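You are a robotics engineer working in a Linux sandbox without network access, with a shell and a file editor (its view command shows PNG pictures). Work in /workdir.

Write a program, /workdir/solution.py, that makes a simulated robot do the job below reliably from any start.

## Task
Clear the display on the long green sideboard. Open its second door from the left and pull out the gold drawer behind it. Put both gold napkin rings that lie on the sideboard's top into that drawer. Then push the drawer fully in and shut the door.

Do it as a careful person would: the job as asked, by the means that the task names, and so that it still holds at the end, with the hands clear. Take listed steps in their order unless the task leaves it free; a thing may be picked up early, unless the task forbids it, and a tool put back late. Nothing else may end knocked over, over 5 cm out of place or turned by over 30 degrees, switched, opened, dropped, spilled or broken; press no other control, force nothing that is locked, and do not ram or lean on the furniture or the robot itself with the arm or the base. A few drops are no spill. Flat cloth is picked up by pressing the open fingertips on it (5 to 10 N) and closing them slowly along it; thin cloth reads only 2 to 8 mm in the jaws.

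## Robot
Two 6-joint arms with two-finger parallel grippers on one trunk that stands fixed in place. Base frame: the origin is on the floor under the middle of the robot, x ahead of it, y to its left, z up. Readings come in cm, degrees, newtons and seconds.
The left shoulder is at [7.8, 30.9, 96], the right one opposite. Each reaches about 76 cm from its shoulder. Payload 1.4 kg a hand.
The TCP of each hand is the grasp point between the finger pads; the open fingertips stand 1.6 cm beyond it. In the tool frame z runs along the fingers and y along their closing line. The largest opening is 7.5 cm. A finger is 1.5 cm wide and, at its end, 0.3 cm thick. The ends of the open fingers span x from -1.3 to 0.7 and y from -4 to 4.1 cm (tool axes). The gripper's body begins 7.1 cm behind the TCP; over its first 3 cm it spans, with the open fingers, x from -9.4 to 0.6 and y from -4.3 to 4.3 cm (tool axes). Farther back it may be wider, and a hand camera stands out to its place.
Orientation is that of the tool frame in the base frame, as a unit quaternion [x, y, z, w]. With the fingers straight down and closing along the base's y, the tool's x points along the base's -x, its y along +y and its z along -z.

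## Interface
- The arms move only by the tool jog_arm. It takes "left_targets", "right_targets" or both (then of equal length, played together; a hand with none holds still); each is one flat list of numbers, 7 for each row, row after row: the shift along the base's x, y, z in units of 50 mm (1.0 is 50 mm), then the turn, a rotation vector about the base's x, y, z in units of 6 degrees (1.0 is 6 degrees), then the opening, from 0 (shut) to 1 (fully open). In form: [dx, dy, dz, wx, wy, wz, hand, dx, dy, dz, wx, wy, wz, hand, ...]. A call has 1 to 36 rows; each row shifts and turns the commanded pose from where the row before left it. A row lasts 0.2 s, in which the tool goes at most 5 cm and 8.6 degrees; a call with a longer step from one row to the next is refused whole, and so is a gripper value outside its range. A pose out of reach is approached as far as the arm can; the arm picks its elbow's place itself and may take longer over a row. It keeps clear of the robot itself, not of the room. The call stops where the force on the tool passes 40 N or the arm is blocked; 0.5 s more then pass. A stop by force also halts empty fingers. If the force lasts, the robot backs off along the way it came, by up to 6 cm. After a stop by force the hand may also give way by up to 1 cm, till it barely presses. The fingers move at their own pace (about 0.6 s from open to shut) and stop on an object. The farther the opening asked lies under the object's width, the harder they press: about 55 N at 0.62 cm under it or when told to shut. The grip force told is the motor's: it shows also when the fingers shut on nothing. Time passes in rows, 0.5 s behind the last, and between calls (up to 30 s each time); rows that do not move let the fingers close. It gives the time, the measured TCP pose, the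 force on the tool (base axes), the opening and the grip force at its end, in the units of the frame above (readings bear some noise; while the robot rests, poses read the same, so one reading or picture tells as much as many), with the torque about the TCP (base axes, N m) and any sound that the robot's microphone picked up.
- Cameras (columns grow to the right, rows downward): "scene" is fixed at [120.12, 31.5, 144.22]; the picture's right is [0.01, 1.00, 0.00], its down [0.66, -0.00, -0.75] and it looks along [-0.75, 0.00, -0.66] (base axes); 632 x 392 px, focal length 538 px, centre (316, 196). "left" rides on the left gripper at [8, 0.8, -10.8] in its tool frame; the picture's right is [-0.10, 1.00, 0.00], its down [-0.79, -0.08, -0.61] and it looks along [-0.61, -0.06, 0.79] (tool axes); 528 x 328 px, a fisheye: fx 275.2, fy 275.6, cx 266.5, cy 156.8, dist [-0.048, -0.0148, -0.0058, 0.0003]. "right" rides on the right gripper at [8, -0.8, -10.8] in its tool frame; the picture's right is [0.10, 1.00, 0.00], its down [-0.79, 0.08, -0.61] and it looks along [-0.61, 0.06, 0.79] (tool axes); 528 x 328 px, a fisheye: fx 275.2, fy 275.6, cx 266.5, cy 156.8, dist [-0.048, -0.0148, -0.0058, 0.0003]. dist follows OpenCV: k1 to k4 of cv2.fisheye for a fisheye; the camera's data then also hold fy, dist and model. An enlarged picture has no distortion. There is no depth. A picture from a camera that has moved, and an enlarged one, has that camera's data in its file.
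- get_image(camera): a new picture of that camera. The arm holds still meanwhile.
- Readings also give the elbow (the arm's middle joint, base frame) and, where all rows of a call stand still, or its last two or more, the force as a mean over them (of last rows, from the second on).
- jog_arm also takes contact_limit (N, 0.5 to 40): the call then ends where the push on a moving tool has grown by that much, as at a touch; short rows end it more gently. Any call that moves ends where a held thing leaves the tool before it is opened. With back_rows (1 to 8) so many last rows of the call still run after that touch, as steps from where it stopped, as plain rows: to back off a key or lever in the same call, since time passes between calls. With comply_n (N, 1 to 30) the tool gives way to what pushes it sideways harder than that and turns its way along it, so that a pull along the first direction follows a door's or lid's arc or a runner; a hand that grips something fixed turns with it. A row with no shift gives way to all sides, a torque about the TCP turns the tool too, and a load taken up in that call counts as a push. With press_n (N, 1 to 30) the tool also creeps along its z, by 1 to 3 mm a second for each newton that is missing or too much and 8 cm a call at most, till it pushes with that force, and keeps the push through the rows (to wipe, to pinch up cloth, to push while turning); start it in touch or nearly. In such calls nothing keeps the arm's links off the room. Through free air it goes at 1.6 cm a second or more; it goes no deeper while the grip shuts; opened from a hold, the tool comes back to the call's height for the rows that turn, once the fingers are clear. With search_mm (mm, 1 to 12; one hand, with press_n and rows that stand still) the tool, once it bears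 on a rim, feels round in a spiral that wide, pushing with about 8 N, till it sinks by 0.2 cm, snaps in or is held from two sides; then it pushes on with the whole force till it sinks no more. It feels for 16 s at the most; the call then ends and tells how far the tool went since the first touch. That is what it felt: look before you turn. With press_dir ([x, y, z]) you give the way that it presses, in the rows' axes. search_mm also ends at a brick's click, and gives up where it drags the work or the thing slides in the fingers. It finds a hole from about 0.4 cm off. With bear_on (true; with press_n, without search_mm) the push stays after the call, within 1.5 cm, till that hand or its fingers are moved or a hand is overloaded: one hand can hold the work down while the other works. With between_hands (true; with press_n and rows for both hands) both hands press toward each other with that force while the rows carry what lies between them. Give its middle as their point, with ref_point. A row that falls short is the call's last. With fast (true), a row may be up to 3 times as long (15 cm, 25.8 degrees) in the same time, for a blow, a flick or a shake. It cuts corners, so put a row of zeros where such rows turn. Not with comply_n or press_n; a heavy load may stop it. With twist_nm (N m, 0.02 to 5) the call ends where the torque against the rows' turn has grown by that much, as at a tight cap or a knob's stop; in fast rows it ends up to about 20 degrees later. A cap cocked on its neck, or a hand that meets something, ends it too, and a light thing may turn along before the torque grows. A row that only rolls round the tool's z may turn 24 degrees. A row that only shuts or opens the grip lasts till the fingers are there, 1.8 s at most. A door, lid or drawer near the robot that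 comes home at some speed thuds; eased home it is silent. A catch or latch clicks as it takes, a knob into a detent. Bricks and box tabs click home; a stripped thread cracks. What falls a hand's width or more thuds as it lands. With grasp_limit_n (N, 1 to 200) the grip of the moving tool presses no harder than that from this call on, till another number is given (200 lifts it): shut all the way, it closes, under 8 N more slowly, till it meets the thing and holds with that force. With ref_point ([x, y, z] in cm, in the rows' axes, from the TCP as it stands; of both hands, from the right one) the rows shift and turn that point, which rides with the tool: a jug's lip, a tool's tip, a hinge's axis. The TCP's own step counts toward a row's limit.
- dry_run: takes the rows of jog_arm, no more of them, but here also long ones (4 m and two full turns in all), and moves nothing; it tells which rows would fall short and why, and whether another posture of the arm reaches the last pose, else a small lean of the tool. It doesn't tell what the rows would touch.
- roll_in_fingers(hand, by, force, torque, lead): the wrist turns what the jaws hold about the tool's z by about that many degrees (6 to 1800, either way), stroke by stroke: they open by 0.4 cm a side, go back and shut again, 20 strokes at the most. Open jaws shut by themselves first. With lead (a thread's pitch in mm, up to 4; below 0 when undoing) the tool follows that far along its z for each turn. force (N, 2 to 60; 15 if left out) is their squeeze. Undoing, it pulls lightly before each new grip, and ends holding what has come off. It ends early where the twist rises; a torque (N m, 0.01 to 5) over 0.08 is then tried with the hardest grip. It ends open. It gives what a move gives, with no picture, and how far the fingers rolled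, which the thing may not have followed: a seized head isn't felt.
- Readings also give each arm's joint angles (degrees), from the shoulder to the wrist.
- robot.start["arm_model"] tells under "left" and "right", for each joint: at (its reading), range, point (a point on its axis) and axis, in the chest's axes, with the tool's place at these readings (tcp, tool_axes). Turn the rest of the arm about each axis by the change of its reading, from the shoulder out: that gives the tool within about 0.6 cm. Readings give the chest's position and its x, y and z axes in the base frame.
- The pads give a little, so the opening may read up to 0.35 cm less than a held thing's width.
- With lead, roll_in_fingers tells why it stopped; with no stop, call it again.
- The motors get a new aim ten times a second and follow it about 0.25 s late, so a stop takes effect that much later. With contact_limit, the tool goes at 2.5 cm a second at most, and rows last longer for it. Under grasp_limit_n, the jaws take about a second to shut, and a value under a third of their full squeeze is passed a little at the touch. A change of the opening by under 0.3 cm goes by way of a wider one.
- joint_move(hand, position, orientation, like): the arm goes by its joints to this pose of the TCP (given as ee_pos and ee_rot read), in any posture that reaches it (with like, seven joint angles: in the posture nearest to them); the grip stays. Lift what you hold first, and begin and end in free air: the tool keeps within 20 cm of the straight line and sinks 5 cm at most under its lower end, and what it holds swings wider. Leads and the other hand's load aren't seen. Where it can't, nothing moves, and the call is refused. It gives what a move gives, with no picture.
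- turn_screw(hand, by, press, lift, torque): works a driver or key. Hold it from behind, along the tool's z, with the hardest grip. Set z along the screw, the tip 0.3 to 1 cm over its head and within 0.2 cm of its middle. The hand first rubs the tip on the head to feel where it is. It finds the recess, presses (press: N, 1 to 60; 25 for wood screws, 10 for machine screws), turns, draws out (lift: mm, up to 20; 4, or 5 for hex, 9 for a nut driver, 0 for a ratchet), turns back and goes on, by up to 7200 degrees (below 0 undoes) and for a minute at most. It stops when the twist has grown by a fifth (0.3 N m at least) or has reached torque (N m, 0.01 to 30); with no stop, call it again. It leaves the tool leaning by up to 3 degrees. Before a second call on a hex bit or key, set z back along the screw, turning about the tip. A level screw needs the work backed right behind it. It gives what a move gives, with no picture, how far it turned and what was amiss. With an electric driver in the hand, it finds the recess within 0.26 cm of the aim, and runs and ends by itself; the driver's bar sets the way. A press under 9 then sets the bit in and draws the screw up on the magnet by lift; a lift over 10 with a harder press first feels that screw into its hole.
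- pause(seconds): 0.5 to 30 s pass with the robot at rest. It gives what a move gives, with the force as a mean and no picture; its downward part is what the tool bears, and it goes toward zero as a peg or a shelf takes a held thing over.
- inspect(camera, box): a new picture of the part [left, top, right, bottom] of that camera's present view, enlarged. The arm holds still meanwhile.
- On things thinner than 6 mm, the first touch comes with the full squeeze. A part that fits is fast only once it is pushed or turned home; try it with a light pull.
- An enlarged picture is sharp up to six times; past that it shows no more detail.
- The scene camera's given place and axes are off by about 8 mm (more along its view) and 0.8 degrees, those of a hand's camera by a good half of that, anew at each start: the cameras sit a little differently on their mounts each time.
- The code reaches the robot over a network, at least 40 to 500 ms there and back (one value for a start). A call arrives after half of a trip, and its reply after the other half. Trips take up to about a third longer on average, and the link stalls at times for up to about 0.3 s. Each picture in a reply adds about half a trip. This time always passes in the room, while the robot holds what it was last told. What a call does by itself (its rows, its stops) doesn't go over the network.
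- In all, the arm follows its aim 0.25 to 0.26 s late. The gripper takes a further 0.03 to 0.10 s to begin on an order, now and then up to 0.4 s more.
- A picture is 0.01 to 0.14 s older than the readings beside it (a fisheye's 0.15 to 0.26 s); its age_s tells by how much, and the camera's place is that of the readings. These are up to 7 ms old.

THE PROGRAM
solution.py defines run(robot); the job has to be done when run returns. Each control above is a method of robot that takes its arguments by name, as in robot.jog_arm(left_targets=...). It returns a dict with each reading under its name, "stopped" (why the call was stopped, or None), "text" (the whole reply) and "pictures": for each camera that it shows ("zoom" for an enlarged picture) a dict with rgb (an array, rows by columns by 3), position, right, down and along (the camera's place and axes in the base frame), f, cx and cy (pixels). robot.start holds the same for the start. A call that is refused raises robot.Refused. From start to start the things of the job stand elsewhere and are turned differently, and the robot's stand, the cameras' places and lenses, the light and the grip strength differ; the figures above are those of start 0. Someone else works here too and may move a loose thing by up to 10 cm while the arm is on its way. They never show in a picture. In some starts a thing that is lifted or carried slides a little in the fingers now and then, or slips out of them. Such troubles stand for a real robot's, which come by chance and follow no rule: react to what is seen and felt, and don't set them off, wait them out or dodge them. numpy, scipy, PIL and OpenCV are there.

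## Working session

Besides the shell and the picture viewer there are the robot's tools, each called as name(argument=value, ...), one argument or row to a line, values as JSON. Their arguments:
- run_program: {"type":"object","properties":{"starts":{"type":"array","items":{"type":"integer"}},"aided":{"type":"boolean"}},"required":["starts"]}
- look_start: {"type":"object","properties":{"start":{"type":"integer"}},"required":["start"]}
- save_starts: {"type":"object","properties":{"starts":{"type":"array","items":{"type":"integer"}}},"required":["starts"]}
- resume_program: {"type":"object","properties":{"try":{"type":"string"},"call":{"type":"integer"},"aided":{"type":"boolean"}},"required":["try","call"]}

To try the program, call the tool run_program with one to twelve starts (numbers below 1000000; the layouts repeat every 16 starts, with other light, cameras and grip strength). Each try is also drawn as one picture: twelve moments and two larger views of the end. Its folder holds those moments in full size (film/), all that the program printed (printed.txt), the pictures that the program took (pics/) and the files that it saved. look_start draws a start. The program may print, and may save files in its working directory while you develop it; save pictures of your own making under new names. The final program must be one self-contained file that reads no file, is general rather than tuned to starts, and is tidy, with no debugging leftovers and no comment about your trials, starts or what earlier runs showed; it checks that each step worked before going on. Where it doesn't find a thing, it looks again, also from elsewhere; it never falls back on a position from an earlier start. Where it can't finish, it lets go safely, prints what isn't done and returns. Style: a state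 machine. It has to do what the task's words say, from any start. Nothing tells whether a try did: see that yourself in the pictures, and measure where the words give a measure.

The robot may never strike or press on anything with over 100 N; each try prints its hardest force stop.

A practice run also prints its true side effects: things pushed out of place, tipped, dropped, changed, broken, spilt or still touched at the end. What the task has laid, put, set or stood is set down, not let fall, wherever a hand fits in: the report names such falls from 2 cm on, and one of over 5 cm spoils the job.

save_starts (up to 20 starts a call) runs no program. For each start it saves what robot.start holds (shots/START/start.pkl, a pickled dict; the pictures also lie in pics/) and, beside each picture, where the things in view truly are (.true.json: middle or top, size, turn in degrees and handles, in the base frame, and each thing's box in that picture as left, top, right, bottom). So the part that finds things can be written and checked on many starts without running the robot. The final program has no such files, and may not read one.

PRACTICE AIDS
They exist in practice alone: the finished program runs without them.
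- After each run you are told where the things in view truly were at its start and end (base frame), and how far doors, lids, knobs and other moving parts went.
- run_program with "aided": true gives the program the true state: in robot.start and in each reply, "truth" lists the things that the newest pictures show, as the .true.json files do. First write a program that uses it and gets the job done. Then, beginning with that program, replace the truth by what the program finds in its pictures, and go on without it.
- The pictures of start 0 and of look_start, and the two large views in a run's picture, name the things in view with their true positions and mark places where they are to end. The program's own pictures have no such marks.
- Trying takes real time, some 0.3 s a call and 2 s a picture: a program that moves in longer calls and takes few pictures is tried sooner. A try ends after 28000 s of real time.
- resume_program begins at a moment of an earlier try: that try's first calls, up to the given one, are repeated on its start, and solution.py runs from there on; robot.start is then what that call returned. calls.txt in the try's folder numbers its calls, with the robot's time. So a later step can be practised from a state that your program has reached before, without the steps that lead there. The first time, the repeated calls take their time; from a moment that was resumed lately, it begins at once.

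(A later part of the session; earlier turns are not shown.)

```bash
cd /workdir && ls -la . src dev && cat dev/mk.sh && wc -l src/*.py && diff -r src src_v6 | head -200
```

```text
.:
total 156
drwxr-xr-x  15 agent agent  4096 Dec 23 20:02 .
drwxr-xr-x  22 root  root   4096 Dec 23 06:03 ..
drwxr-xr-x   2 agent agent  4096 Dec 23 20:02 dev
drwxr-xr-x   2 agent agent  4096 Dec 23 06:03 pics
drwxr-xr-x 217 agent agent 12288 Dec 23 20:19 runs
drwxr-xr-x  58 agent agent  4096 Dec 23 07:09 shots
-rw-r--r--   1 agent agent 88461 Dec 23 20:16 solution.py
drwxr-xr-x   2 agent agent  4096 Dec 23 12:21 src
drwxr-xr-x   2 agent agent  4096 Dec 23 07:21 src_v1
drwxr-xr-x   2 agent agent  4096 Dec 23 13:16 src_v2
drwxr-xr-x   2 agent agent  4096 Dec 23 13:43 src_v3
drwxr-xr-x   2 agent agent  4096 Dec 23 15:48 src_v4
drwxr-xr-x   2 agent agent  4096 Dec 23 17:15 src_v5
drwxr-xr-x   2 agent agent  4096 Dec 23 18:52 src_v6
drwxr-xr-x   3 agent agent  4096 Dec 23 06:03 start0
drwxr-xr-x   2 agent agent  4096 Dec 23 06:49 v

dev:
total 944
drwxr-xr-x  2 agent agent   4096 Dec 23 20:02 .
drwxr-xr-x 15 agent agent   4096 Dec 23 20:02 ..
-rw-r--r--  1 agent agent   1733 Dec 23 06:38 c_truth.py
-rwxr-xr-x  1 agent agent    517 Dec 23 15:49 chk.sh
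-rw-r--r--  1 agent agent  55142 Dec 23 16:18 closelooks.pkl
-rw-r--r--  1 agent agent    483 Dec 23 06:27 crop.py
-rw-r--r--  1 agent agent   1270 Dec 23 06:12 e1.py
-rw-r--r--  1 agent agent   1494 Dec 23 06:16 e2.py
-rw-r--r--  1 agent agent   1240 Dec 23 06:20 e3.py
-rw-r--r--  1 agent agent   1132 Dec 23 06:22 e4.py
-rw-r--r--  1 agent agent   3711 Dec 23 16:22 fake.py
-rw-r--r--  1 agent agent  76755 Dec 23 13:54 final_1.py
-rw-r--r--  1 agent agent  76757 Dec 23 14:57 final_2.py
-rw-r--r--  1 agent agent  82315 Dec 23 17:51 final_3.py
-rw-r--r--  1 agent agent  83094 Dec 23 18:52 final_4.py
-rw-r--r--  1 agent agent    817 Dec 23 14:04 last.py
-rw-r--r--  1 agent agent   4031 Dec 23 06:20 lib0.py
-rw-r--r--  1 agent agent   1058 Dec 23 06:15 m1.py
-rw-r--r--  1 agent agent   1445 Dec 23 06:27 m2.py
-rw-r--r--  1 agent agent    742 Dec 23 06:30 m3.py
-rwxr-xr-x  1 agent agent    308 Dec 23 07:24 mk.sh
-rw-r--r--  1 agent agent   1508 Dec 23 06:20 model.py
-rw-r--r--  1 agent agent    439 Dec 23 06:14 mont.py
-rwxr-xr-x  1 agent agent    416 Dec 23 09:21 part.sh
-rw-r--r--  1 agent agent    564 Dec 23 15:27 pics.py
-rw-r--r--  1 agent agent    593 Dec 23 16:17 pk.py
-rw-r--r--  1 agent agent    935 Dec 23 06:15 reach.py
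-rw-r--r--  1 agent agent    902 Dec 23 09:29 resume.py
-rw-r--r--  1 agent agent 237258 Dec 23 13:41 routes.pkl
-rw-r--r--  1 agent agent    521 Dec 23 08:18 show.py
-rw-r--r--  1 agent agent    179 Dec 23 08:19 sub.py
-rwxr-xr-x  1 agent agent    332 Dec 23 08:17 sum.sh
-rw-r--r--  1 agent agent    911 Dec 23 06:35 t1.py
-rw-r--r--  1 agent agent    729 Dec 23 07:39 t9.py
-rw-r--r--  1 agent agent   1586 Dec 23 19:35 t_960.py
-rw-r--r--  1 agent agent    866 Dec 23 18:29 t_back.py
-rw-r--r--  1 agent agent    497 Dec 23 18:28 t_body.py
-rw-r--r--  1 agent agent   1471 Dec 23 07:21 t_cal.py
-rw-r--r--  1 agent agent    771 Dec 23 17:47 t_chain.py
-rw-r--r--  1 agent agent    973 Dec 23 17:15 t_door.py
-rw-r--r--  1 agent agent   1168 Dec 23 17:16 t_door2.py
-rw-r--r--  1 agent agent   1567 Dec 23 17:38 t_door3.py
-rw-r--r--  1 agent agent    648 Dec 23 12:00 t_env.py
-rw-r--r--  1 agent agent    466 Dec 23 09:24 t_f1.py
-rw-r--r--  1 agent agent   1678 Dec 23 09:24 t_f2.py
-rw-r--r--  1 agent agent   2384 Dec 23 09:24 t_f3.py
-rw-r--r--  1 agent agent   1110 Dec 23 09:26 t_f4.py
-rw-r--r--  1 agent agent    746 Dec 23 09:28 t_f5.py
-rw-r--r--  1 agent agent   1036 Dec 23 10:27 t_feat.py
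-rw-r--r--  1 agent agent   1223 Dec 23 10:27 t_feat2.py
-rw-r--r--  1 agent agent   1339 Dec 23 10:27 t_feat3.py
-rw-r--r--  1 agent agent    777 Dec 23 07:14 t_front.py
-rw-r--r--  1 agent agent    682 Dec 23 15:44 t_grips.py
-rw-r--r--  1 agent agent   1343 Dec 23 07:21 t_hand.py
-rw-r--r--  1 agent agent    920 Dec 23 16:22 t_inpick.py
-rw-r--r--  1 agent agent   2131 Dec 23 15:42 t_k2.py
-rw-r--r--  1 agent agent    906 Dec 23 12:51 t_knob.py
-rw-r--r--  1 agent agent   1278 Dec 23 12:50 t_knob2.py
-rw-r--r--  1 agent agent    606 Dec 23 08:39 t_lamp.py
-rw-r--r--  1 agent agent    598 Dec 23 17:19 t_look.py
-rw-r--r--  1 agent agent    702 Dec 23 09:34 t_moved.py
-rw-r--r--  1 agent agent   1408 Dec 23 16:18 t_mr.py
-rw-r--r--  1 agent agent    713 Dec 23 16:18 t_mr2.py
-rw-r--r--  1 agent agent   1284 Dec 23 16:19 t_mr3.py
-rw-r--r--  1 agent agent    988 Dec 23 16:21 t_mr4.py
-rw-r--r--  1 agent agent   1798 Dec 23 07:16 t_obel.py
-rw-r--r--  1 agent agent    709 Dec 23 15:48 t_plan.py
-rw-r--r--  1 agent agent    416 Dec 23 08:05 t_pull.py
-rw-r--r--  1 agent agent   1694 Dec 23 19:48 t_right.py
-rw-r--r--  1 agent agent   1608 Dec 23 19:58 t_right2.py
-rw-r--r--  1 agent agent   1216 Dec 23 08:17 t_ring.py
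-rw-r--r--  1 agent agent   1397 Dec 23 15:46 t_roll.py
-rw-r--r--  1 agent agent   1505 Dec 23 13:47 t_route.py
-rw-r--r--  1 agent agent   1992 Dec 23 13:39 t_routes.py
-rw-r--r--  1 agent agent   2131 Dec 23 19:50 t_side.py
-rw-r--r--  1 agent agent   1010 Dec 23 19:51 t_side2.py
-rw-r--r--  1 agent agent    645 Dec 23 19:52 t_side3.py
-rw-r--r--  1 agent agent   2784 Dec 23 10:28 t_surv.py
-rw-r--r--  1 agent agent   1152 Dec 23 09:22 t_tip.py
-rw-r--r--  1 agent agent   1950 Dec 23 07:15 t_top.py
-rw-r--r--  1 agent agent    531 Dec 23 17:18 t_wide.py
-rw-r--r--  1 agent agent   2410 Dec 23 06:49 view0.py
-rw-r--r--  1 agent agent   1328 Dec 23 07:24 vis.py
-rw-r--r--  1 agent agent   4089 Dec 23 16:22 w_log.py
-rw-r--r--  1 agent agent    310 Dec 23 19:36 x_960.py
-rw-r--r--  1 agent agent    703 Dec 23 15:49 x_drop.py
-rw-r--r--  1 agent agent   1353 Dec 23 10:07 x_lay.py
-rw-r--r--  1 agent agent   1624 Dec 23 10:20 x_lay2.py
-rw-r--r--  1 agent agent    477 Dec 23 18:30 x_rest.py
-rw-r--r--  1 agent agent   1161 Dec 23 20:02 x_side.py

src:
total 100
drwxr-xr-x  2 agent agent  4096 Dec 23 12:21 .
drwxr-xr-x 15 agent agent  4096 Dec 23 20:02 ..
-rw-r--r--  1 agent agent 10360 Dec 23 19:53 a_head.py
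-rw-r--r--  1 agent agent 14900 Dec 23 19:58 b_arm.py
-rw-r--r--  1 agent agent 14752 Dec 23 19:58 c_eyes.py
-rw-r--r--  1 agent agent  9951 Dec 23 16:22 c_view.py
-rw-r--r--  1 agent agent 33706 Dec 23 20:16 d_job.py
#!/bin/bash
cd /workdir
case $1 in
 dev) cat src/a_head.py src/b_arm.py src/c_view.py src/c_eyes.py src/d_job.py dev/w_log.py $2 > solution.py;;
 final) cat src/a_head.py src/b_arm.py src/c_view.py src/c_eyes.py src/d_job.py > solution.py;;
esac
python3 -c "import ast;ast.parse(open('solution.py').read())"
  231 src/a_head.py
  290 src/b_arm.py
  275 src/c_eyes.py
  185 src/c_view.py
  639 src/d_job.py
 1620 total
diff -r src/a_head.py src_v6/a_head.py
97a98,101
> def turn_between(start, end):
>     return np.degrees(Rotation.from_matrix(end @ start.T).as_rotvec())
> 
> 
diff -r src/c_eyes.py src_v6/c_eyes.py
208,212c208,211
<         values = np.array([view.sample(view.light, seed + shift + size * around)
<                            for size in (0.3, 0.55, 0.8, 1.45, 1.8)])
<         values = np.nan_to_num(values, nan=view.light.mean())
<         shine = np.percentile(values[:3], 75) - np.percentile(values[3:], 85)
<         if close and score > 0.35 and shine > -0.2:
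---
>         ring, ground = (np.ma.median(np.ma.masked_invalid(
>             [view.sample(view.light, seed + shift + size * around) for size in sizes]))
>             for sizes in ((0.3, 0.55, 0.8), (1.45, 1.8)))
>         if close and score > 0.35 and ring > ground - 0.06:
218c217
<             if lying > max(score + 0.08 - 0.3 * shine, 0.63):
---
>             if lying > max(score + 0.07, 0.68):
diff -r src/d_job.py src_v6/d_job.py
26c26
<     STEPS = ["open the door", "pull out the drawer", "set both rings down in the drawer",
---
>     STEPS = ["open the door", "pull out the drawer", "put both rings into the drawer",
38d37
<         self.left_fallen = False                     # whether a ring had to be left as it fell into the drawer
448d446
<                 self.left_fallen = True
456,457c454
<         if not self.left_fallen:
<             self.done.add("set both rings down in the drawer")
---
>         self.done.add("put both rings into the drawer")
476,478d472
<     def tries_at(self, ring):
<         return sum(gap_between(place, ring.centre) < 3 for place in self.tried)
< 
488c482
<         tries = self.tries_at(ring)
---
>         tries = sum(gap_between(place, ring.centre) < 3 for place in self.tried)
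496c490,493
<             cost += ((tilt - (30 if ring.axis[2] > 0.5 else 45)) / 14) ** 2 + 200 * (axes[..., 1] @ ring.axis) ** 2
---
>             if ring.axis[2] > 0.5:
>                 cost += ((tilt - 30) / 14) ** 2
>             else:
>                 cost += 200 * (axes[..., 1] @ ring.axis) ** 2 + np.minimum(abs(tilt), abs(tilt - 60) + 6) / 2
513,515c510
<         """A ring that has fallen into the drawer comes first, while there is still room around it."""
<         grasp = min(map(self.plan_pick, self.room.rings),
<                     key=lambda plan: plan.cost + 100 * (plan.ring.centre[2] > TOP_Z))
---
>         grasp = min(map(self.plan_pick, self.room.rings), key=lambda plan: plan.cost)
530,531c525
<         roomy = arm.solve(position, axes)[2] > 35 and ring.centre[2] > TOP_Z
<         leeway = 2.0 if roomy else min(0.4 + 0.4 * self.tries_at(ring), 2.0)
---
>         leeway = 2.0 if arm.solve(position, axes)[2] > 35 and ring.centre[2] > TOP_Z else 0.8
558,561c552
<         """A free place in the drawer, as the pose that sets the held ring down there as flat as can be.
< 
<         A ring that was gripped on its side comes to lie flat only if it leans by clearly under 60 degrees.
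<         """
---
>         """A free place in the drawer, as the pose that sets the held ring down there as flat as can be."""
564,566c555,556
<         widest, least, most = (60, -17, 66) if abs(arm.axes[2] @ held.axis) > 0.5 else (120, -37, 72)
<         u, depth, swing, tilt = grid(np.arange(12, 30, 2.1), np.arange(5, 14, 1.5), np.arange(-widest, widest + 1, 15),
<                                      [t for t in gripped + np.arange(-70, 71, 10) if least < t < most])
---
>         u, depth, swing, tilt = grid(np.arange(12, 30, 2.1), np.arange(5, 14, 1.5), np.arange(-60, 61, 15),
>                                      [t for t in gripped + np.arange(-60, 61, 10) if -17 < t < 66])
571c561
<         above = positions + max(arm.position[2] + 2 - DRAWER_FLOOR_Z, 11) * UP
---
>         above = positions + (TOP_Z + 4 - DRAWER_FLOOR_Z) * UP
579c569
<         cost += np.where(lean < 52, (lean / 8) ** 2, 100) + (swing / 40) ** 2 + gap_between(above, arm.position) / 15
---
>         cost += (np.minimum(lean, 60) / 8) ** 2 + (swing / 40) ** 2 + gap_between(above, arm.position) / 15
590,591d579
<         t = np.linspace(0.0, 1.0, 15)
<         axes = arm.place(np.linspace(arm.joints, arm.solve(goal, goal_axes), len(t)))[1]
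596a585
>             t = np.linspace(0.0, 1.0, 15)
597a587,588
>             turn = np.radians(turn_between(arm.axes, goal_axes))
>             axes = Rotation.from_rotvec(np.outer(t, turn)).as_matrix() @ arm.axes
601,602c592,593
<             plans.append((lift + 10 * max(1.5 - gap, 0) + beyond, positions))
<         return min(plans, key=lambda plan: plan[0])[1], axes
---
>             plans.append((lift + 10 * max(1.5 - gap, 0) + beyond, positions, axes))
>         return min(plans, key=lambda plan: plan[0])[1:]
```

```bash
cd /workdir && cat src/d_job.py
```

```text
# ---------------------------------------------------------------- the job

class Job:
    """The state machine. Each state is a method that gives the name of the next state."""

    # state: (how often it may be entered, what follows trouble in it, what follows when it is given up)
    STATES = {
        "find_sideboard": (2, "find_sideboard", "end"),
        "pull_door_ajar": (7, "check_door_open", "end"),
        "swing_door_open": (6, "check_door_open", "end"),
        "check_door_open": (12, "check_door_open", "end"),
        "grip_knob": (7, "grip_knob", "end"),
        "pull_drawer": (7, "grip_knob", "end"),
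        "check_drawer_out": (10, "check_drawer_out", "end"),
        "find_rings": (24, "find_rings", "push_drawer"),
        "pick_ring": (22, "find_rings", "push_drawer"),
        "stow_ring": (22, "find_rings", "push_drawer"),
        "check_ring": (22, "check_drawer_out", "push_drawer"),
        "push_drawer": (4, "check_drawer_in", "end"),
        "check_drawer_in": (5, "push_drawer", "end"),
        "shut_door": (6, "check_door_shut", "end"),
        "check_door_shut": (8, "check_door_shut", "end"),
    }
    STEPS = ["open the door", "pull out the drawer", "set both rings down in the drawer",
             "push the drawer in", "shut the door"]

    def __init__(self, robot):
        self.robot, self.room = robot, Room()
        self.arms = [Arm(robot, self.room, name) for name in ("left", "right")]
        self.arms[0].other, self.arms[1].other = self.arms[::-1]
        self.eyes = Eyes(robot, self.room, self.arms)
        self.busy, self.done = self.arms[0], set()
        self.visits = Counter()
        self.held = None                             # the ring in the tool's frame
        self.tried, self.failed = [], []             # where rings were reached for; the grasps that failed
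        self.left_fallen = False                     # whether a ring had to be left as it fell into the drawer
        self.pull_axes = None                        # the tool's axes along the drawer's way
        self.knob_look = None                        # the arm and the pose that first saw the knob
        self.door_before, self.deeper = None, 0.0

    def run(self):
        state, troubled = "find_sideboard", None
        while state != "end":
            self.visits[state] += 1
            tries, after_trouble, given_up = self.STATES[state]
            try:
                state = getattr(self, state)() if self.visits[state] <= tries else given_up
            except (Trouble, ValueError, cv2.error) as trouble:    # the last two: an unreadable picture
                print(f"{state}: {trouble}")
                self.let_go()
                if state == troubled:       # the same step once more: begin it afresh
                    self.rest()
                state, troubled = after_trouble, state
        self.let_go()
        self.rest()
        missing = [step for step in self.STEPS if step not in self.done]
        print("Not done: " + "; ".join(missing) if missing else "The job is done.")

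    def let_go(self):
        """Set down what is held, open the fingers and draw the hands back."""
        arm = self.busy
        with suppress(Trouble):
            if self.held and arm.width > 1.5:
                centre = arm.position + arm.axes @ self.held.centre
                drop = centre[2] - half_height(arm.axes @ self.held.axis) - self.room.floor_under(centre)
                arm.follow(arm.position - (drop + 0.6) * UP, arm.axes, 2.5, contact_limit=25)
            self.held = None
            if arm.opening < arm.width - 0.5:
                arm.grip(min(arm.width + 2.0, FULL_OPENING))
            for arm in self.arms:
                arm.retreat()

    def rest(self):
        for arm in sorted(self.arms, key=lambda arm: arm is not self.busy):
            with suppress(Trouble):
                arm.park()

    def find_sideboard(self):
        def found():
            return any(self.eyes.find_front(camera) for camera in ("scene", "left", "right"))

        seen = found()
        for swing in (0, 45, -45, 90):
            if not seen:
                for arm in self.arms:
                    arm.go(arm.home + [swing, 0, 0, 0, 0, 0], FULL_OPENING)
                seen = found()
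        if not seen:
            raise Trouble("the sideboard is not seen")
        for arm in self.arms[::-1]:
            arm.park()
        self.room.rings, _ = self.eyes.survey(self.eyes.view("scene"))
        return "pull_door_ajar"

    # the door

    def pull_pose(self, angle, tilt):
        """The tool with its fingers beside the pull and their backs at the door's face."""
        axes = aim(self.room.yaw + 90 + angle, tilt)
        gap = 0.15 + 0.015 * np.maximum(36.0 - tilt, 0.0)
        corner = self.room.on_door(vectors(0.0, DOOR_FRONT_N - gap, DOOR_TOP_Z - 0.8), angle)
        return corner - axes @ [-1.3, 0.0, 1.6], axes

    def pull_door_ajar(self):
        room, tilts, plans = self.room, np.arange(17.0, 60.0, 4.0), []
        for arm in self.arms:
            position, axes = self.pull_pose(room.door, tilts)
            cost = arm.strain(position - 9 * axes[..., 2], axes, 6.0) + np.abs(tilts - 38) / 5
            for angle in (room.door, 13.0, 16.0, 19.0, 23.0):
                with supposing(room, door=angle):
                    cost = cost + arm.strain(*self.pull_pose(angle, tilts), 4.0, ("door", "pull", "other pull")) / 3
                if angle >= 13:
                    plans.append((cost.min() + (23 - angle), arm, tilts[cost.argmin()], angle))
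        cost, arm, tilt, goal = min(plans, key=lambda plan: plan[0])
        if not np.isfinite(cost):
            raise Trouble("the door's pull is out of reach")
        self.busy = arm
        position, axes = self.pull_pose(room.door, tilt)
        ahead = axes[:, 2]
        arm.travel(position - 9 * ahead, axes, 6.0)
        for stand_off, within in ((3.5, 0.5), (1.2, 0.3)):
            shift = self.eyes.measure_pulls(arm)
            room.shift(shift * [1, 1, 0])
            if np.linalg.norm(shift[:2]) > 1.8:
                return "pull_door_ajar"
            position = self.pull_pose(room.door, tilt)[0] + shift[2] * UP
            arm.move(position - stand_off * ahead, axes, 5.0)
            arm.settle(position - stand_off * ahead, within)
        arm.follow(position + 0.2 * ahead + 0.3 * heading(room.yaw + 90 + room.door), axes, 2.5, contact_limit=22)
        if abs(arm.grip(0.0) - PULL_WIDTH) > 0.5:
            raise Trouble("the fingers missed the door's pull")
        for angles in np.array_split(np.linspace(room.door, goal, 21)[1:], [3]):
            positions, turns = self.pull_pose(angles, tilt)
            arm.move(positions + shift[2] * UP, turns, 4.0)
            room.door = angles[-1]
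        arm.grip(5.5)
        away = arm.position - 3 * arm.axes[:, 2]
        arm.move([away, away - arm.axes[:, 2] + 5 * UP], speed=6.0)
        return "check_door_open"

    def pushing_poses(self, arm, angle, way):
        """Tool poses, with their costs, in which the shut fingers touch the door at this angle.

        Way is 1 for its inner face, to open it, and -1 for its outer face, to shut it. Fingertips
        that barely reach down over the edge also bear on it lightly, or they would slide over.
        """
        room = self.room
        radius, swing, tilt, dip = grid([24, 30, 36, 41], np.arange(-60, 61, 15),
                                        [5, 15, 25, 35, 45, 53, 60, 66, 71], [3.0, 1.6, 0.5])
        spot = room.on_door(vectors(HINGE[0] - radius, DOOR_BACK_N if way > 0 else DOOR_FRONT_N, 0.0), angle)
        push = heading(room.yaw + angle - 90 * way)
        axes = aim(arm.bearing(spot) + swing, tilt)
        fingers = finger_spheres(0.0, 0.25)
        offsets = fingers[:, :3] @ np.swapaxes(axes, -1, -2)
        lows, leads = offsets[..., 2] - fingers[:, 3], offsets @ push + fingers[:, 3]
        lows -= (lowest := lows.min(1))[:, None]

        def lead(depth):
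            return np.where(lows < depth[:, None], leads, -np.inf).max(1)

        position = spot - lead(dip)[:, None] * push + (DOOR_TOP_Z - dip - lowest)[:, None] * UP
        with supposing(room, door=angle):
            cost = arm.strain(position, axes, 0.0, ("door",))
        cost += 1.5 * (lead(dip + 1) - lead(dip)) + 1.5 * (3 - dip) ** 2 + (41 - radius) / 12 + (swing / 50) ** 2
        return position - 0.8 * (dip < 1)[:, None] * UP, axes, cost

    def plan_push(self, arm, angles, way):
        """The best way for this arm to push the door through as many of the angles as it can."""
        steps = [self.pushing_poses(arm, angle, way) for angle in angles]
        position, axes, cost = steps[0]
        cost += arm.strain(position + 5 * UP, axes, 0.0, ("door",))
        chain, total = cheapest_chain([step[2] for step in steps], [arm.solve(*step[:2]) for step in steps], 0.012)
        return (np.array([step[0][k] for step, k in zip(steps, chain)]),
                np.array([step[1][k] for step, k in zip(steps, chain)]), total)

    def widest_opening(self):
        """The door is opened only as far as a hand can fetch it back from."""
        for angle in np.arange(90.0, 76.0, -1.0):
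            if any(np.isfinite(self.pushing_poses(arm, angle + 1.5, -1)[2]).any() for arm in self.arms):
                break
        return angle

    def push_door(self, goal, way):
        """Swing the door toward the goal with the fingertips, which reach down over its top edge."""
        room, plans = self.room, []
        count = max(2, int(abs(goal - room.door) / 4.5) + 1)
        for arm in self.arms:
            for margin in (6.0, 3.0, 1.0, -1.0):
                angles = np.linspace(room.door - way * margin, goal, count + 1)
                positions, axes, cost = self.plan_push(arm, angles, way)
                if len(positions) > 1:
                    reached = angles[len(positions) - 1]
                    plans.append((cost + 12 * abs(goal - reached) - 8 * margin, arm, positions, axes, reached))
                    break
        if not plans:
            raise Trouble("the door is out of reach")
        _, arm, positions, axes, reached = min(plans, key=lambda plan: plan[0])
        self.busy, self.door_before = arm, room.door
        positions = positions - self.deeper * UP
        arm.travel(positions[0] + 6 * UP, axes[0], 0.0)
        arm.settle(positions[0] + 6 * UP, 0.5)
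        arm.follow(positions[0], axes[0], 2.5, contact_limit=25)
        arm.settle(positions[0], 0.7, 1)
        if arm.position[2] > positions[0, 2] + 1.5:
            raise Trouble("the fingers did not get down beside the door")
        push = heading(room.yaw + reached - 90 * way)
        for first in range(1, len(positions) - 1, 4):
            last = min(first + 4, len(positions) - 1)
            arm.move(positions[first:last], axes[first:last], 4.0)
            sag = np.clip((positions[last - 1] - arm.position)[2], -1.0, 2.0)
            arm.trim[2] = np.clip(arm.trim[2] + 0.7 * sag, -2, 2)
        room.door = reached
        if reached > 0:
            arm.move(positions[-1], axes[-1], 2.0)
        else:
            self.press_home(arm, positions[-1], axes[-1], push)
        arm.move([arm.position - 2 * push, arm.position - 2.5 * push + 7 * UP], speed=6.0)

    @staticmethod
    def press_home(arm, position, axes, push):
        """Ease a door or drawer to about this pose and on, until its catch takes or it yields no more."""
        halts = 0
        for beyond in (0.0, *np.arange(1.0, 6.0, 0.8)):
            if arm.clicked:
                return
            before, limit = arm.position, np.clip(25 + arm.force @ push, 10, 25)
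            stopped = arm.follow(position + beyond * push, axes, 0.7, contact_limit=float(limit))
            if dot(arm.position - before, push) < 0.3:
                halts += bool(stopped)
                if halts == 2 or dot(arm.command - arm.position, push) > 1.3:
                    return
        if not halts:
            raise Trouble("no stop was felt")

    def swing_door_open(self):
        self.push_door(self.widest_opening(), 1)
        return "check_door_open"

    def check_door(self):
        """Look at the door. If the fingers passed over it, they go deeper next time."""
        room, seen, doubt = self.room, self.eyes.measure_door(), 6.0
        if self.door_before is not None and abs(seen - room.door) > max(abs(seen - self.door_before), 5):
            room.door, doubt, self.deeper = self.door_before, 10.0, min(self.deeper + 0.7, 2.1)
        self.door_before = None
        room.door = max((seen + room.door) / 2 if seen > 10 and abs(seen - room.door) < doubt else seen, 0.0)

    def check_door_open(self):
        self.check_door()
        if self.room.door < 10:
            return "pull_door_ajar"
        if self.room.door < min(self.widest_opening() - 4, 83.0):
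            return "swing_door_open"
        self.done.add("open the door")
        return "grip_knob"

    def shut_door(self):
        self.push_door(0.0, -1)
        return "check_door_shut"

    def check_door_shut(self):
        self.rest()
        self.check_door()
        if self.room.door > 0.8:
            return "shut_door"
        self.done.add("shut the door")
        return "end"

    # the drawer

    def knob_pose(self, drawn, axes):
        """The tool with the knob's head between the ends of its pads, less deep if one finger leads."""
        slant = np.abs(axes[..., 1] @ heading(self.room.yaw + 90))
        return self.room.knob_at(drawn) - (axes @ vectors(-0.15, 0.0, 0.5 + slant)[..., None])[..., 0]

    def drawer_travel(self):
        """How far the drawer is pulled: less if the door does not stand square."""
        return np.clip(4.5 + 2.0 * np.tan(np.radians(min(self.room.door, 88.0))), 19.0, 24.0)

    def plan_pull(self, stops):
        """The arm and its tool's axes at each stop, with some reach to spare should the knob lie a little off."""
        room, plans = self.room, []
        swing, tilt, roll = grid(np.arange(-40, 41, 5), np.arange(55, 86, 5), [-15, 0, 15])
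        axes = aim(room.yaw + 90 + swing, tilt) @ Rotation.from_rotvec(np.radians(roll)[:, None] * UP).as_matrix()
        slant = axes[..., 1] @ heading(room.yaw + 90)
        doubts = turned([(0.0, 1.0, -2.0), (-2.0, 0.0, 0.0), (2.0, 0.0, 0.0)], room.yaw)[:, None]
        for arm in self.arms:
            costs, poses = [], []
            for drawn in stops:
                with supposing(room, drawer=drawn, knob=KNOB):
                    poses.append(self.knob_pose(drawn, axes))
                    costs.append(arm.strain(poses[-1], axes, 3.0, ("knob", "drawer", "carcass"))
                                 + (swing / 25) ** 2 + (roll / 25) ** 2)
            costs[-1] += np.minimum(arm.strain(poses[-1] - 4.5 * axes[..., 2], axes, 4.5), 20.0)
            stand_off = poses[0] - 7 * axes[..., 2]
            joints = arm.solve(np.concatenate([poses[0] + doubts, stand_off + doubts]), axes)
            lack = np.maximum(np.maximum(35 - joints[..., 2], abs(joints[..., 4]) - 68), 0).max(0)
< truncated lines 299-371 >
...es, 8.0)
        self.eyes.survey(self.eyes.look_at(room.drawer_middle(), room.yaw + 90))
        return "find_rings"

    def push_drawer(self):
        room, plans = self.room, []
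        room.rings, room.stowed, room.coasters = [], [], []
        stops = np.linspace(room.drawer + 3, 0.0, 8)
        aside, swing, tilt = grid([-10, -6, 6, 10], np.arange(-45, 46, 15), np.arange(45, 86, 10))
        axes = aim(room.yaw + 90 + swing, tilt)

        def pose(drawn):
            spot = room.point(vectors(KNOB[0] + aside, DRAWER_FRONT_N - drawn, KNOB[2] - 0.6))
            return spot - axes @ [-0.5, 0.0, 1.7]

        for arm in self.arms:
            costs = []
            for drawn in stops:
                with supposing(room, drawer=min(drawn, room.drawer)):
                    costs.append(arm.strain(pose(drawn), axes, 0.0, ("drawer", "drawer floor", "carcass"))
                                 + (swing / 30) ** 2 + ((tilt - 75) / 20) ** 2)
            costs[0] += arm.strain(pose(stops[0] + 3) + 3 * UP, axes, 0.0)
            for choice in np.unique(aside):
                chain, cost = cheapest_chain([np.where(aside == choice, c, np.inf) for c in costs],
                                             [arm.solve(pose(drawn), axes) for drawn in stops], 0.02)
                if len(chain) == len(stops):
                    plans.append((cost, arm, np.array([pose(d)[k] for d, k in zip(stops, chain)]), axes[chain]))
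        if not plans:
            raise Trouble("the drawer's front is out of reach")
        _, arm, positions, axes = min(plans, key=lambda plan: plan[0])
        self.busy, inward = arm, heading(room.yaw + 90)
        arm.travel(positions[0] - 3 * inward + 3 * UP, axes[0], 0.0)
        arm.move(positions[0], axes[0], 5.0)
        arm.settle(positions[0], 0.5)
        try:
            arm.move(positions[1:-1], axes[1:-1], 3.5)
            arm.trim[2] += positions[-2, 2] - arm.position[2]
            self.press_home(arm, positions[-1], axes[-1], inward)
        finally:
            room.drawer = np.clip(dot(positions[-1] - arm.position, inward), 0.0, room.drawer)
        arm.move(arm.position - 6 * inward, speed=6.0)
        return "check_drawer_in"

    def check_drawer_in(self):
        """The knob must be seen as far in as it was before the drawer was pulled."""
        room, (arm, position, axes, shut) = self.room, self.knob_look
        self.busy, ahead = arm, axes[:, 2]
        position = position - room.drawer * heading(room.yaw + 90) * (room.drawer > 1.5)
        arm.travel(position - 3 * ahead, axes, 4.5)
        arm.move(position, axes, 5.0)
        arm.settle(position, 0.4)
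        room.drawer = max(shut - self.eyes.measure_knob(self.eyes.view(arm.name), room.drawer)[1], 0.0)
        arm.move(position - 3 * ahead, axes, 6.0)
        if room.drawer > 0.9:
            return "push_drawer"
        self.done.add("push the drawer in")
        return "shut_door"

    # the rings

    def find_rings(self):
        """Look from one place after another, until a ring is found to pick up or both lie in the drawer.

        A ring that has fallen into the drawer or lies there on its side is picked up too, to be set down flat.
        """
        room = self.room
        for view in self.eyes.viewpoints():
            on_top, inside = ([room.on_floor(ring) for ring in rings] for rings in self.eyes.survey(view))
            room.stowed = apart(room.stowed, [ring for ring in inside if ring.axis[2] < 0.5])
            missing = max(RING_COUNT - len(room.stowed), 0)
            fallen = apart(inside, room.stowed)[:missing]
            seen = (on_top if len(inside) < RING_COUNT else []) + fallen
            room.rings = seen + apart(room.rings, seen)[:max(missing - len(seen), 0)]
            if any(np.isfinite(self.plan_pick(ring).cost) for ring in room.rings):
                return "pick_ring"
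            if fallen:
                print("a ring has fallen into the drawer and cannot be picked up again")
                self.left_fallen = True
            room.stowed, room.rings = room.stowed + fallen, apart(room.rings, fallen)
            if len(inside) >= RING_COUNT:
                break
        else:
            if len(room.stowed) < RING_COUNT:
                print("a ring is not seen anywhere within reach")
                return "push_drawer"
        if not self.left_fallen:
            self.done.add("set both rings down in the drawer")
        return "push_drawer"

    @staticmethod
    def ring_pose(ring, axes, short):
        """The tool with its pads on both sides of a ring and their ends just over the floor.

        At the end of the arm's reach it stays short of that, and so much higher.
        """
        height = ring.centre[2] - half_height(ring.axis) + 0.5 - 1.3 * axes[..., 2, 2] - 1.0 * axes[..., 2, 0]
        grasp = vectors(-0.3 - 0.5 * short, 0.0, 0.3 + short)
        return vectors(*ring.centre[:2], height) - (axes @ grasp[..., None])[..., 0]

    @staticmethod
    def ring_stand_off(ring, sight):
        """From where the ring is looked at with these tool axes: behind the grasp, and over the top's edge."""
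        rise = 4.0 if ring.centre[2] < TOP_Z else 2.0 + 13.0 * np.maximum(0.57 + sight[..., 2, 2:], 0.0)
        return rise * UP - 6.0 * sight[..., 2]

    def tries_at(self, ring):
        return sum(gap_between(place, ring.centre) < 3 for place in self.tried)

    def plan_pick(self, ring):
        """The best grasp of this ring; its cost is inf if there is none, or after too many tries.

        A grasp that stays too short still serves to look at the ring from near by. After one that
        has failed, another one is preferred.
        """
        room, plans, in_drawer = self.room, [], ring.centre[2] < TOP_Z
        swing, tilt, short = grid(np.arange(-90, 91, 10), np.arange(-15 if in_drawer else 0, 76, 3),
                                  [0.0] if in_drawer else [0.0, 0.4, 0.8, 1.1, 2.2, 3.5])
        tries = self.tries_at(ring)
        failed = [grasp.axes for grasp in self.failed if gap_between(grasp.ring.centre, ring.centre) < 3]
        for arm in self.arms:
            yaw = arm.bearing(ring.centre) + swing
            axes, sight = aim(yaw, tilt), aim(yaw, np.minimum(tilt, 60))
            position, stand_off = self.ring_pose(ring, axes, short), self.ring_stand_off(ring, sight)
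            cost = (swing / 40) ** 2 + 12 * short + 100 * np.maximum(short - 0.8, 0) + 3 * in_drawer * arm.parked
            cost += sum(15 * np.exp(-((axes - before) ** 2).sum((1, 2)) / 0.6) for before in failed)
            cost += ((tilt - (30 if ring.axis[2] > 0.5 else 45)) / 14) ** 2 + 200 * (axes[..., 1] @ ring.axis) ** 2
            with supposing(room, rings=[other for other in room.rings if other is not ring]):
                floors, lift = ("top", "drawer floor", "coaster"), 4 * UP - heading(yaw) / 2
                cost += arm.strain(position, axes, RING_OPENING, floors)
                for away, turn in ((lift, axes), (stand_off / 2, sight), (stand_off, sight)):
                    cost += arm.strain(position + away, turn, RING_OPENING) / 3
                if in_drawer:       # no wall may stand between the fingers, nor hide the ring
                    cost += sum(arm.strain(position, axes, opening, floors) for opening in (2.5, 4.6, RING_OPENING))
                    usable = np.isfinite(cost)
                    cameras = (position + 0.4 * stand_off + sight @ CAMERA)[usable, None]
                    foot = ring.centre + circle(RING_RADIUS + 0.4, 12) - 0.5 * UP
                    cost[usable] += 60 * (~room.in_sight(cameras, foot)).mean(1)
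            k = cost.argmin()
            plans.append(Grasp(cost[k] + (8 * tries if tries < 7 else np.inf), ring, arm, axes[k], sight[k], short[k]))
        return min(plans, key=lambda plan: plan.cost)

    def pick_ring(self):
        """A ring that has fallen into the drawer comes first, while there is still room around it."""
        grasp = min(map(self.plan_pick, self.room.rings),
                    key=lambda plan: plan.cost + 100 * (plan.ring.centre[2] > TOP_Z))
        if not np.isfinite(grasp.cost):
            raise Trouble("a ring is out of reach")
        self.busy = grasp.arm
        self.tried.append(grasp.ring.centre)
        try:
            return self.reach_for(*grasp[1:])
        except Trouble:
            self.failed.append(grasp)
            raise

    def reach_for(self, ring, arm, axes, sight, short):
        """Look at the ring from ever nearer and grip it. If it lies otherwise than thought, plan anew."""
        room, stand_off = self.room, self.ring_stand_off(ring, sight)
        position = self.ring_pose(ring, axes, short)
        roomy = arm.solve(position, axes)[2] > 35 and ring.centre[2] > TOP_Z
        leeway = 2.0 if roomy else min(0.4 + 0.4 * self.tries_at(ring), 2.0)
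        arm.travel(position + stand_off, sight, RING_OPENING)
        room.rings = [other for other in room.rings if other is not ring]
        seen = self.eyes.measure_ring(arm, ring, 0.15)
        if gap_between(seen.centre, ring.centre) > leeway or abs(seen.axis @ ring.axis) < 0.9 or short > 1.5:
            room.rings = room.rings + [room.on_floor(seen)]
            return "pick_ring"
        position = self.ring_pose(seen, axes, short) + 0.45 * stand_off
        arm.move(position, sight, 6.0)
        arm.settle(position, 0.4)
        ring = self.eyes.measure_ring(arm, seen, 0.05)
        if gap_between(seen.centre, ring.centre) > 2.0:
            raise Trouble("the ring has moved")
        position = self.ring_pose(ring, axes, short)
        if arm.follow(position, axes, 2.5, contact_limit=22):
            arm.creep(position, axes)
        else:
            arm.settle(position, 0.4, 2)
        if np.linalg.norm(arm.position - position) > 1.3:
            raise Trouble("the fingers did not get around the ring")
        if not 2.0 < arm.grip(0.0) < 5.2:
            arm.grip(RING_OPENING)
            raise Trouble("the fingers missed the ring")
        self.held = Ring(arm.axes.T @ (ring.centre - arm.position) * [1, 0, 1], arm.axes.T @ ring.axis)
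        return "stow_ring"

    def plan_stow(self, arm):
        """A free place in the drawer, as the pose that sets the held ring down there as flat as can be.

        A ring that was gripped on its side comes to lie flat only if it leans by clearly under 60 degrees.
        """
        room, held = self.room, self.held
        gripped = np.degrees(np.arctan2(-arm.axes[2, 0], -arm.axes[2, 2]))
        widest, least, most = (60, -17, 66) if abs(arm.axes[2] @ held.axis) > 0.5 else (120, -37, 72)
        u, depth, swing, tilt = grid(np.arange(12, 30, 2.1), np.arange(5, 14, 1.5), np.arange(-widest, widest + 1, 15),
                                     [t for t in gripped + np.arange(-70, 71, 10) if least < t < most])
        spots = room.point(vectors(u, DRAWER_FRONT_N - room.drawer + depth, DRAWER_FLOOR_Z))
        axes = aim(arm.bearing(spots) + swing, tilt)
        spots[:, 2] += half_height(axes @ held.axis)
        positions = spots - axes @ held.centre
        above = positions + max(arm.position[2] + 2 - DRAWER_FLOOR_Z, 11) * UP
        cost = arm.strain(positions + 0.4 * UP, axes, 6.0, ("drawer floor",))
        cost += (arm.strain(above, axes, 5.0) + arm.strain((positions + above) / 2, axes, 5.0)) / 2
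        gaps = distances(spots, [s for s in room.solids() if s[0] in ("ring", "coaster", "drawer")]).min(1)
        gaps = np.minimum(gaps, TOP_EDGE_N - room.local(spots)[:, 1])
        cost += np.where(gaps > RING_RADIUS + 0.8, np.maximum(5.5 - gaps, 0) ** 2, np.inf)
        cost += np.maximum(np.abs(u - np.mean(DRAWER_U)) - 4.0, 0) ** 2
        lean = np.degrees(np.arccos(np.minimum(np.abs(axes @ held.axis)[:, 2], 1.0)))
        cost += np.where(lean < 52, (lean / 8) ** 2, 100) + (swing / 40) ** 2 + gap_between(above, arm.position) / 15
        k = cost.argmin()
        if not np.isfinite(cost[k]):
            raise Trouble("no free place in the drawer is in reach")
        return spots[k], positions[k], axes[k]

    def plan_carry(self, arm, goal, goal_axes):
        """Poses that keep the ring low and over the top or the drawer, up to just above the goal."""
        room, plans = self.room, []
        u, n, z = room.local(arm.position)
        inward = -heading(arm.bearing(arm.position)) * (arm.joints[2] < 30)
        t = np.linspace(0.0, 1.0, 15)
        axes = arm.place(np.linspace(arm.joints, arm.solve(goal, goal_axes), len(t)))[1]
        for lift in (4.0, 6.5, 9.0, 14.0, 17.0):
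            corners = [arm.position + lift * UP + inward, np.r_[goal[:2], z + lift]]
            if z > TOP_Z:
                corners.insert(1, room.point([np.clip(u, 6.0, 35.0), np.clip(n, 6.0, 9.0), z + lift]))
            share = np.r_[0.0, np.cumsum(np.linalg.norm(np.diff(corners, axis=0), axis=1) + 0.01)]
            positions = vectors(*(np.interp(t * share[-1], share, c) for c in np.transpose(corners)))
            joints = arm.solve(positions - 1.2 * UP, axes)
            beyond = np.maximum(np.maximum(JOINT_LOW + 3 - joints, joints - JOINT_HIGH + 3), 0).max()
            gap = arm.clearance(joints, 4.4, arm.other.joints).min()
            plans.append((lift + 10 * max(1.5 - gap, 0) + beyond, positions))
        return min(plans, key=lambda plan: plan[0])[1], axes

    def stow_ring(self):
        arm = self.busy
        spot, goal, goal_axes = self.plan_stow(arm)
        positions, axes = self.plan_carry(arm, goal, goal_axes)
        arm.trim = np.zeros(3)
        arm.move(positions[0], axes[0], 6.0)
        arm.move(np.vstack([positions[1:], goal + 2 * UP]), np.concatenate([axes[1:], [goal_axes]]), 10.0)
        arm.settle(goal + 2 * UP, 0.7, 1)
        arm.follow(goal - 0.8 * UP, goal_axes, 2.5, contact_limit=15)
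        if arm.position[2] > goal[2] + 1.0:
            arm.follow(goal - 1.2 * UP, goal_axes, 2.0, contact_limit=22)
        if arm.width < 1.5:
            raise Trouble("the ring slipped out of the fingers")
        arm.grip(arm.width + 1.6)
        self.held = None
        self.room.stowed.append(Ring(spot, UP))
        arm.move(goal + 11 * UP, goal_axes, 8.0)
        return "check_ring"

    def check_ring(self):
        """Look where the ring that was set down has come to rest."""
        room = self.room
        spot, along = room.stowed[-1].centre, heading(room.yaw)
        for view in self.eyes.looks_at([spot, spot - 6 * along, spot + 6 * along]):
            _, inside = self.eyes.survey(view)
            if len(room.stowed) > 1 and len(inside) < len(room.stowed):
                inside = apart(inside, room.stowed[:-1])
            if inside:
                room.stowed[-1] = room.on_floor(min(inside, key=lambda seen: gap_between(seen.centre, spot)))
                return "find_rings"
        room.stowed.pop()
        raise Trouble("the ring is not seen in the drawer")


def run(robot):
    Job(robot).run()
```

```bash
cd /workdir && cp dev/final_4.py solution.py && sed -n 295,375p src/d_job.py
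```

```text
            costs[-1] += np.minimum(arm.strain(poses[-1] - 4.5 * axes[..., 2], axes, 4.5), 20.0)
            stand_off = poses[0] - 7 * axes[..., 2]
            joints = arm.solve(np.concatenate([poses[0] + doubts, stand_off + doubts]), axes)
            lack = np.maximum(np.maximum(35 - joints[..., 2], abs(joints[..., 4]) - 68), 0).max(0)
            costs[0] += arm.strain(stand_off, axes, 4.5) + np.minimum(lack, 25) ** 2 / 5 + 300 * slant ** 4
            costs[0] += np.where(abs(swing) > 25, np.inf, (swing / 10) ** 2 + ((tilt - 75) / 8) ** 2)
            chain, cost = cheapest_chain(costs, [arm.solve(pose, axes) for pose in poses], 0.03)
            if len(chain) == len(stops):
                plans.append((cost, arm, axes[chain]))
        if not plans:
            raise Trouble("the drawer's knob is out of reach")
        return min(plans, key=lambda plan: plan[0])[1:]

    def sight_knob(self, arm, axes):
        """Note where this hand sees the knob, and give the tool's place for gripping it."""
        room = self.room
        knob = self.eyes.measure_knob(self.eyes.view(arm.name), room.drawer)
        if room.drawer:
            room.drawer = max(room.knob[1] - knob[1], 0.0)
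        room.knob = knob + [0.0, room.drawer, 0.0]
        return self.knob_pose(room.drawer, axes)

    def grip_knob(self):
        room = self.room
        arm, self.pull_axes = self.plan_pull(np.linspace(room.drawer, self.drawer_travel(), 7))
        self.busy, axes = arm, self.pull_axes[0]
        arm.travel(self.knob_pose(room.drawer, axes) - 7 * axes[:, 2], axes, 4.5)
        position = self.sight_knob(arm, axes) - 3.5 * axes[:, 2]
        arm.move(position, axes, 5.0)
        arm.settle(position, 0.5)
        position = self.sight_knob(arm, axes)
        self.knob_look = self.knob_look or (arm, arm.position, axes, room.knob[1])
        arm.opening = 4.0
        arm.creep(position, axes)
        with suppress(Trouble):
            position += np.clip(self.sight_knob(arm, axes) - position, -1.0, 1.0)
        arm.creep(position, axes)
        arm.grip(2.9)
        deeper = min(0.2 + 0.3 * self.visits["grip_knob"], 1.4)      # at most until the fingertips meet the front
        arm.follow(position + deeper * axes @ [-0.3, 0.0, 0.95], axes, 1.5, contact_limit=18)
        if abs(arm.grip(0.0) - 2 * KNOB_RADIUS) > 0.4:
            raise Trouble("the fingers missed the knob")
        return "pull_drawer"

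    def pull_drawer(self):
        """Pull in short legs, each of which counts only if the knob is still between the fingers."""
        room, arm, axes = self.room, self.busy, self.pull_axes
        inward = heading(room.yaw + 90)
        stops = np.linspace(room.drawer, max(self.drawer_travel(), room.drawer), len(axes))
        positions = self.knob_pose(stops, axes)
        for position, turn in zip(positions[1:], axes[1:]):
            before = arm.position
            stopped = arm.follow(position, turn, 4.0)
            pulled = dot(before - arm.position, inward)
            if arm.width < 2 * KNOB_RADIUS - 0.6:
                room.drawer += pulled / 2
                raise Trouble("the knob slipped out of the fingers")
            room.drawer += pulled
            arm.trim -= np.clip(dot(arm.position - position, inward), 0.0, 0.7) * inward
            if stopped:
                break
        arm.grip(4.5)
        arm.follow(arm.position - 3.5 * arm.axes[:, 2], arm.command_axes, 5.0)
        return "check_drawer_out"

    def check_drawer_out(self):
        """The knob must be seen far enough out. Then the drawer's contents are looked at."""
        room, arm = self.room, self.busy
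        drawn = self.eyes.measure_drawer(arm)
        if abs(drawn - room.drawer) > 2:
            room.drawer = max(drawn, 0.0)
        if room.drawer < self.drawer_travel() - 4:
            self.done.discard("pull out the drawer")
            return "grip_knob"
        self.done.add("pull out the drawer")
        if arm.position[2] < DRAWER_RIM_Z:
            arm.follow(arm.position + 8 * UP, arm.command_axes, 8.0)
        self.eyes.survey(self.eyes.look_at(room.drawer_middle(), room.yaw + 90))
        return "find_rings"

    def push_drawer(self):
```

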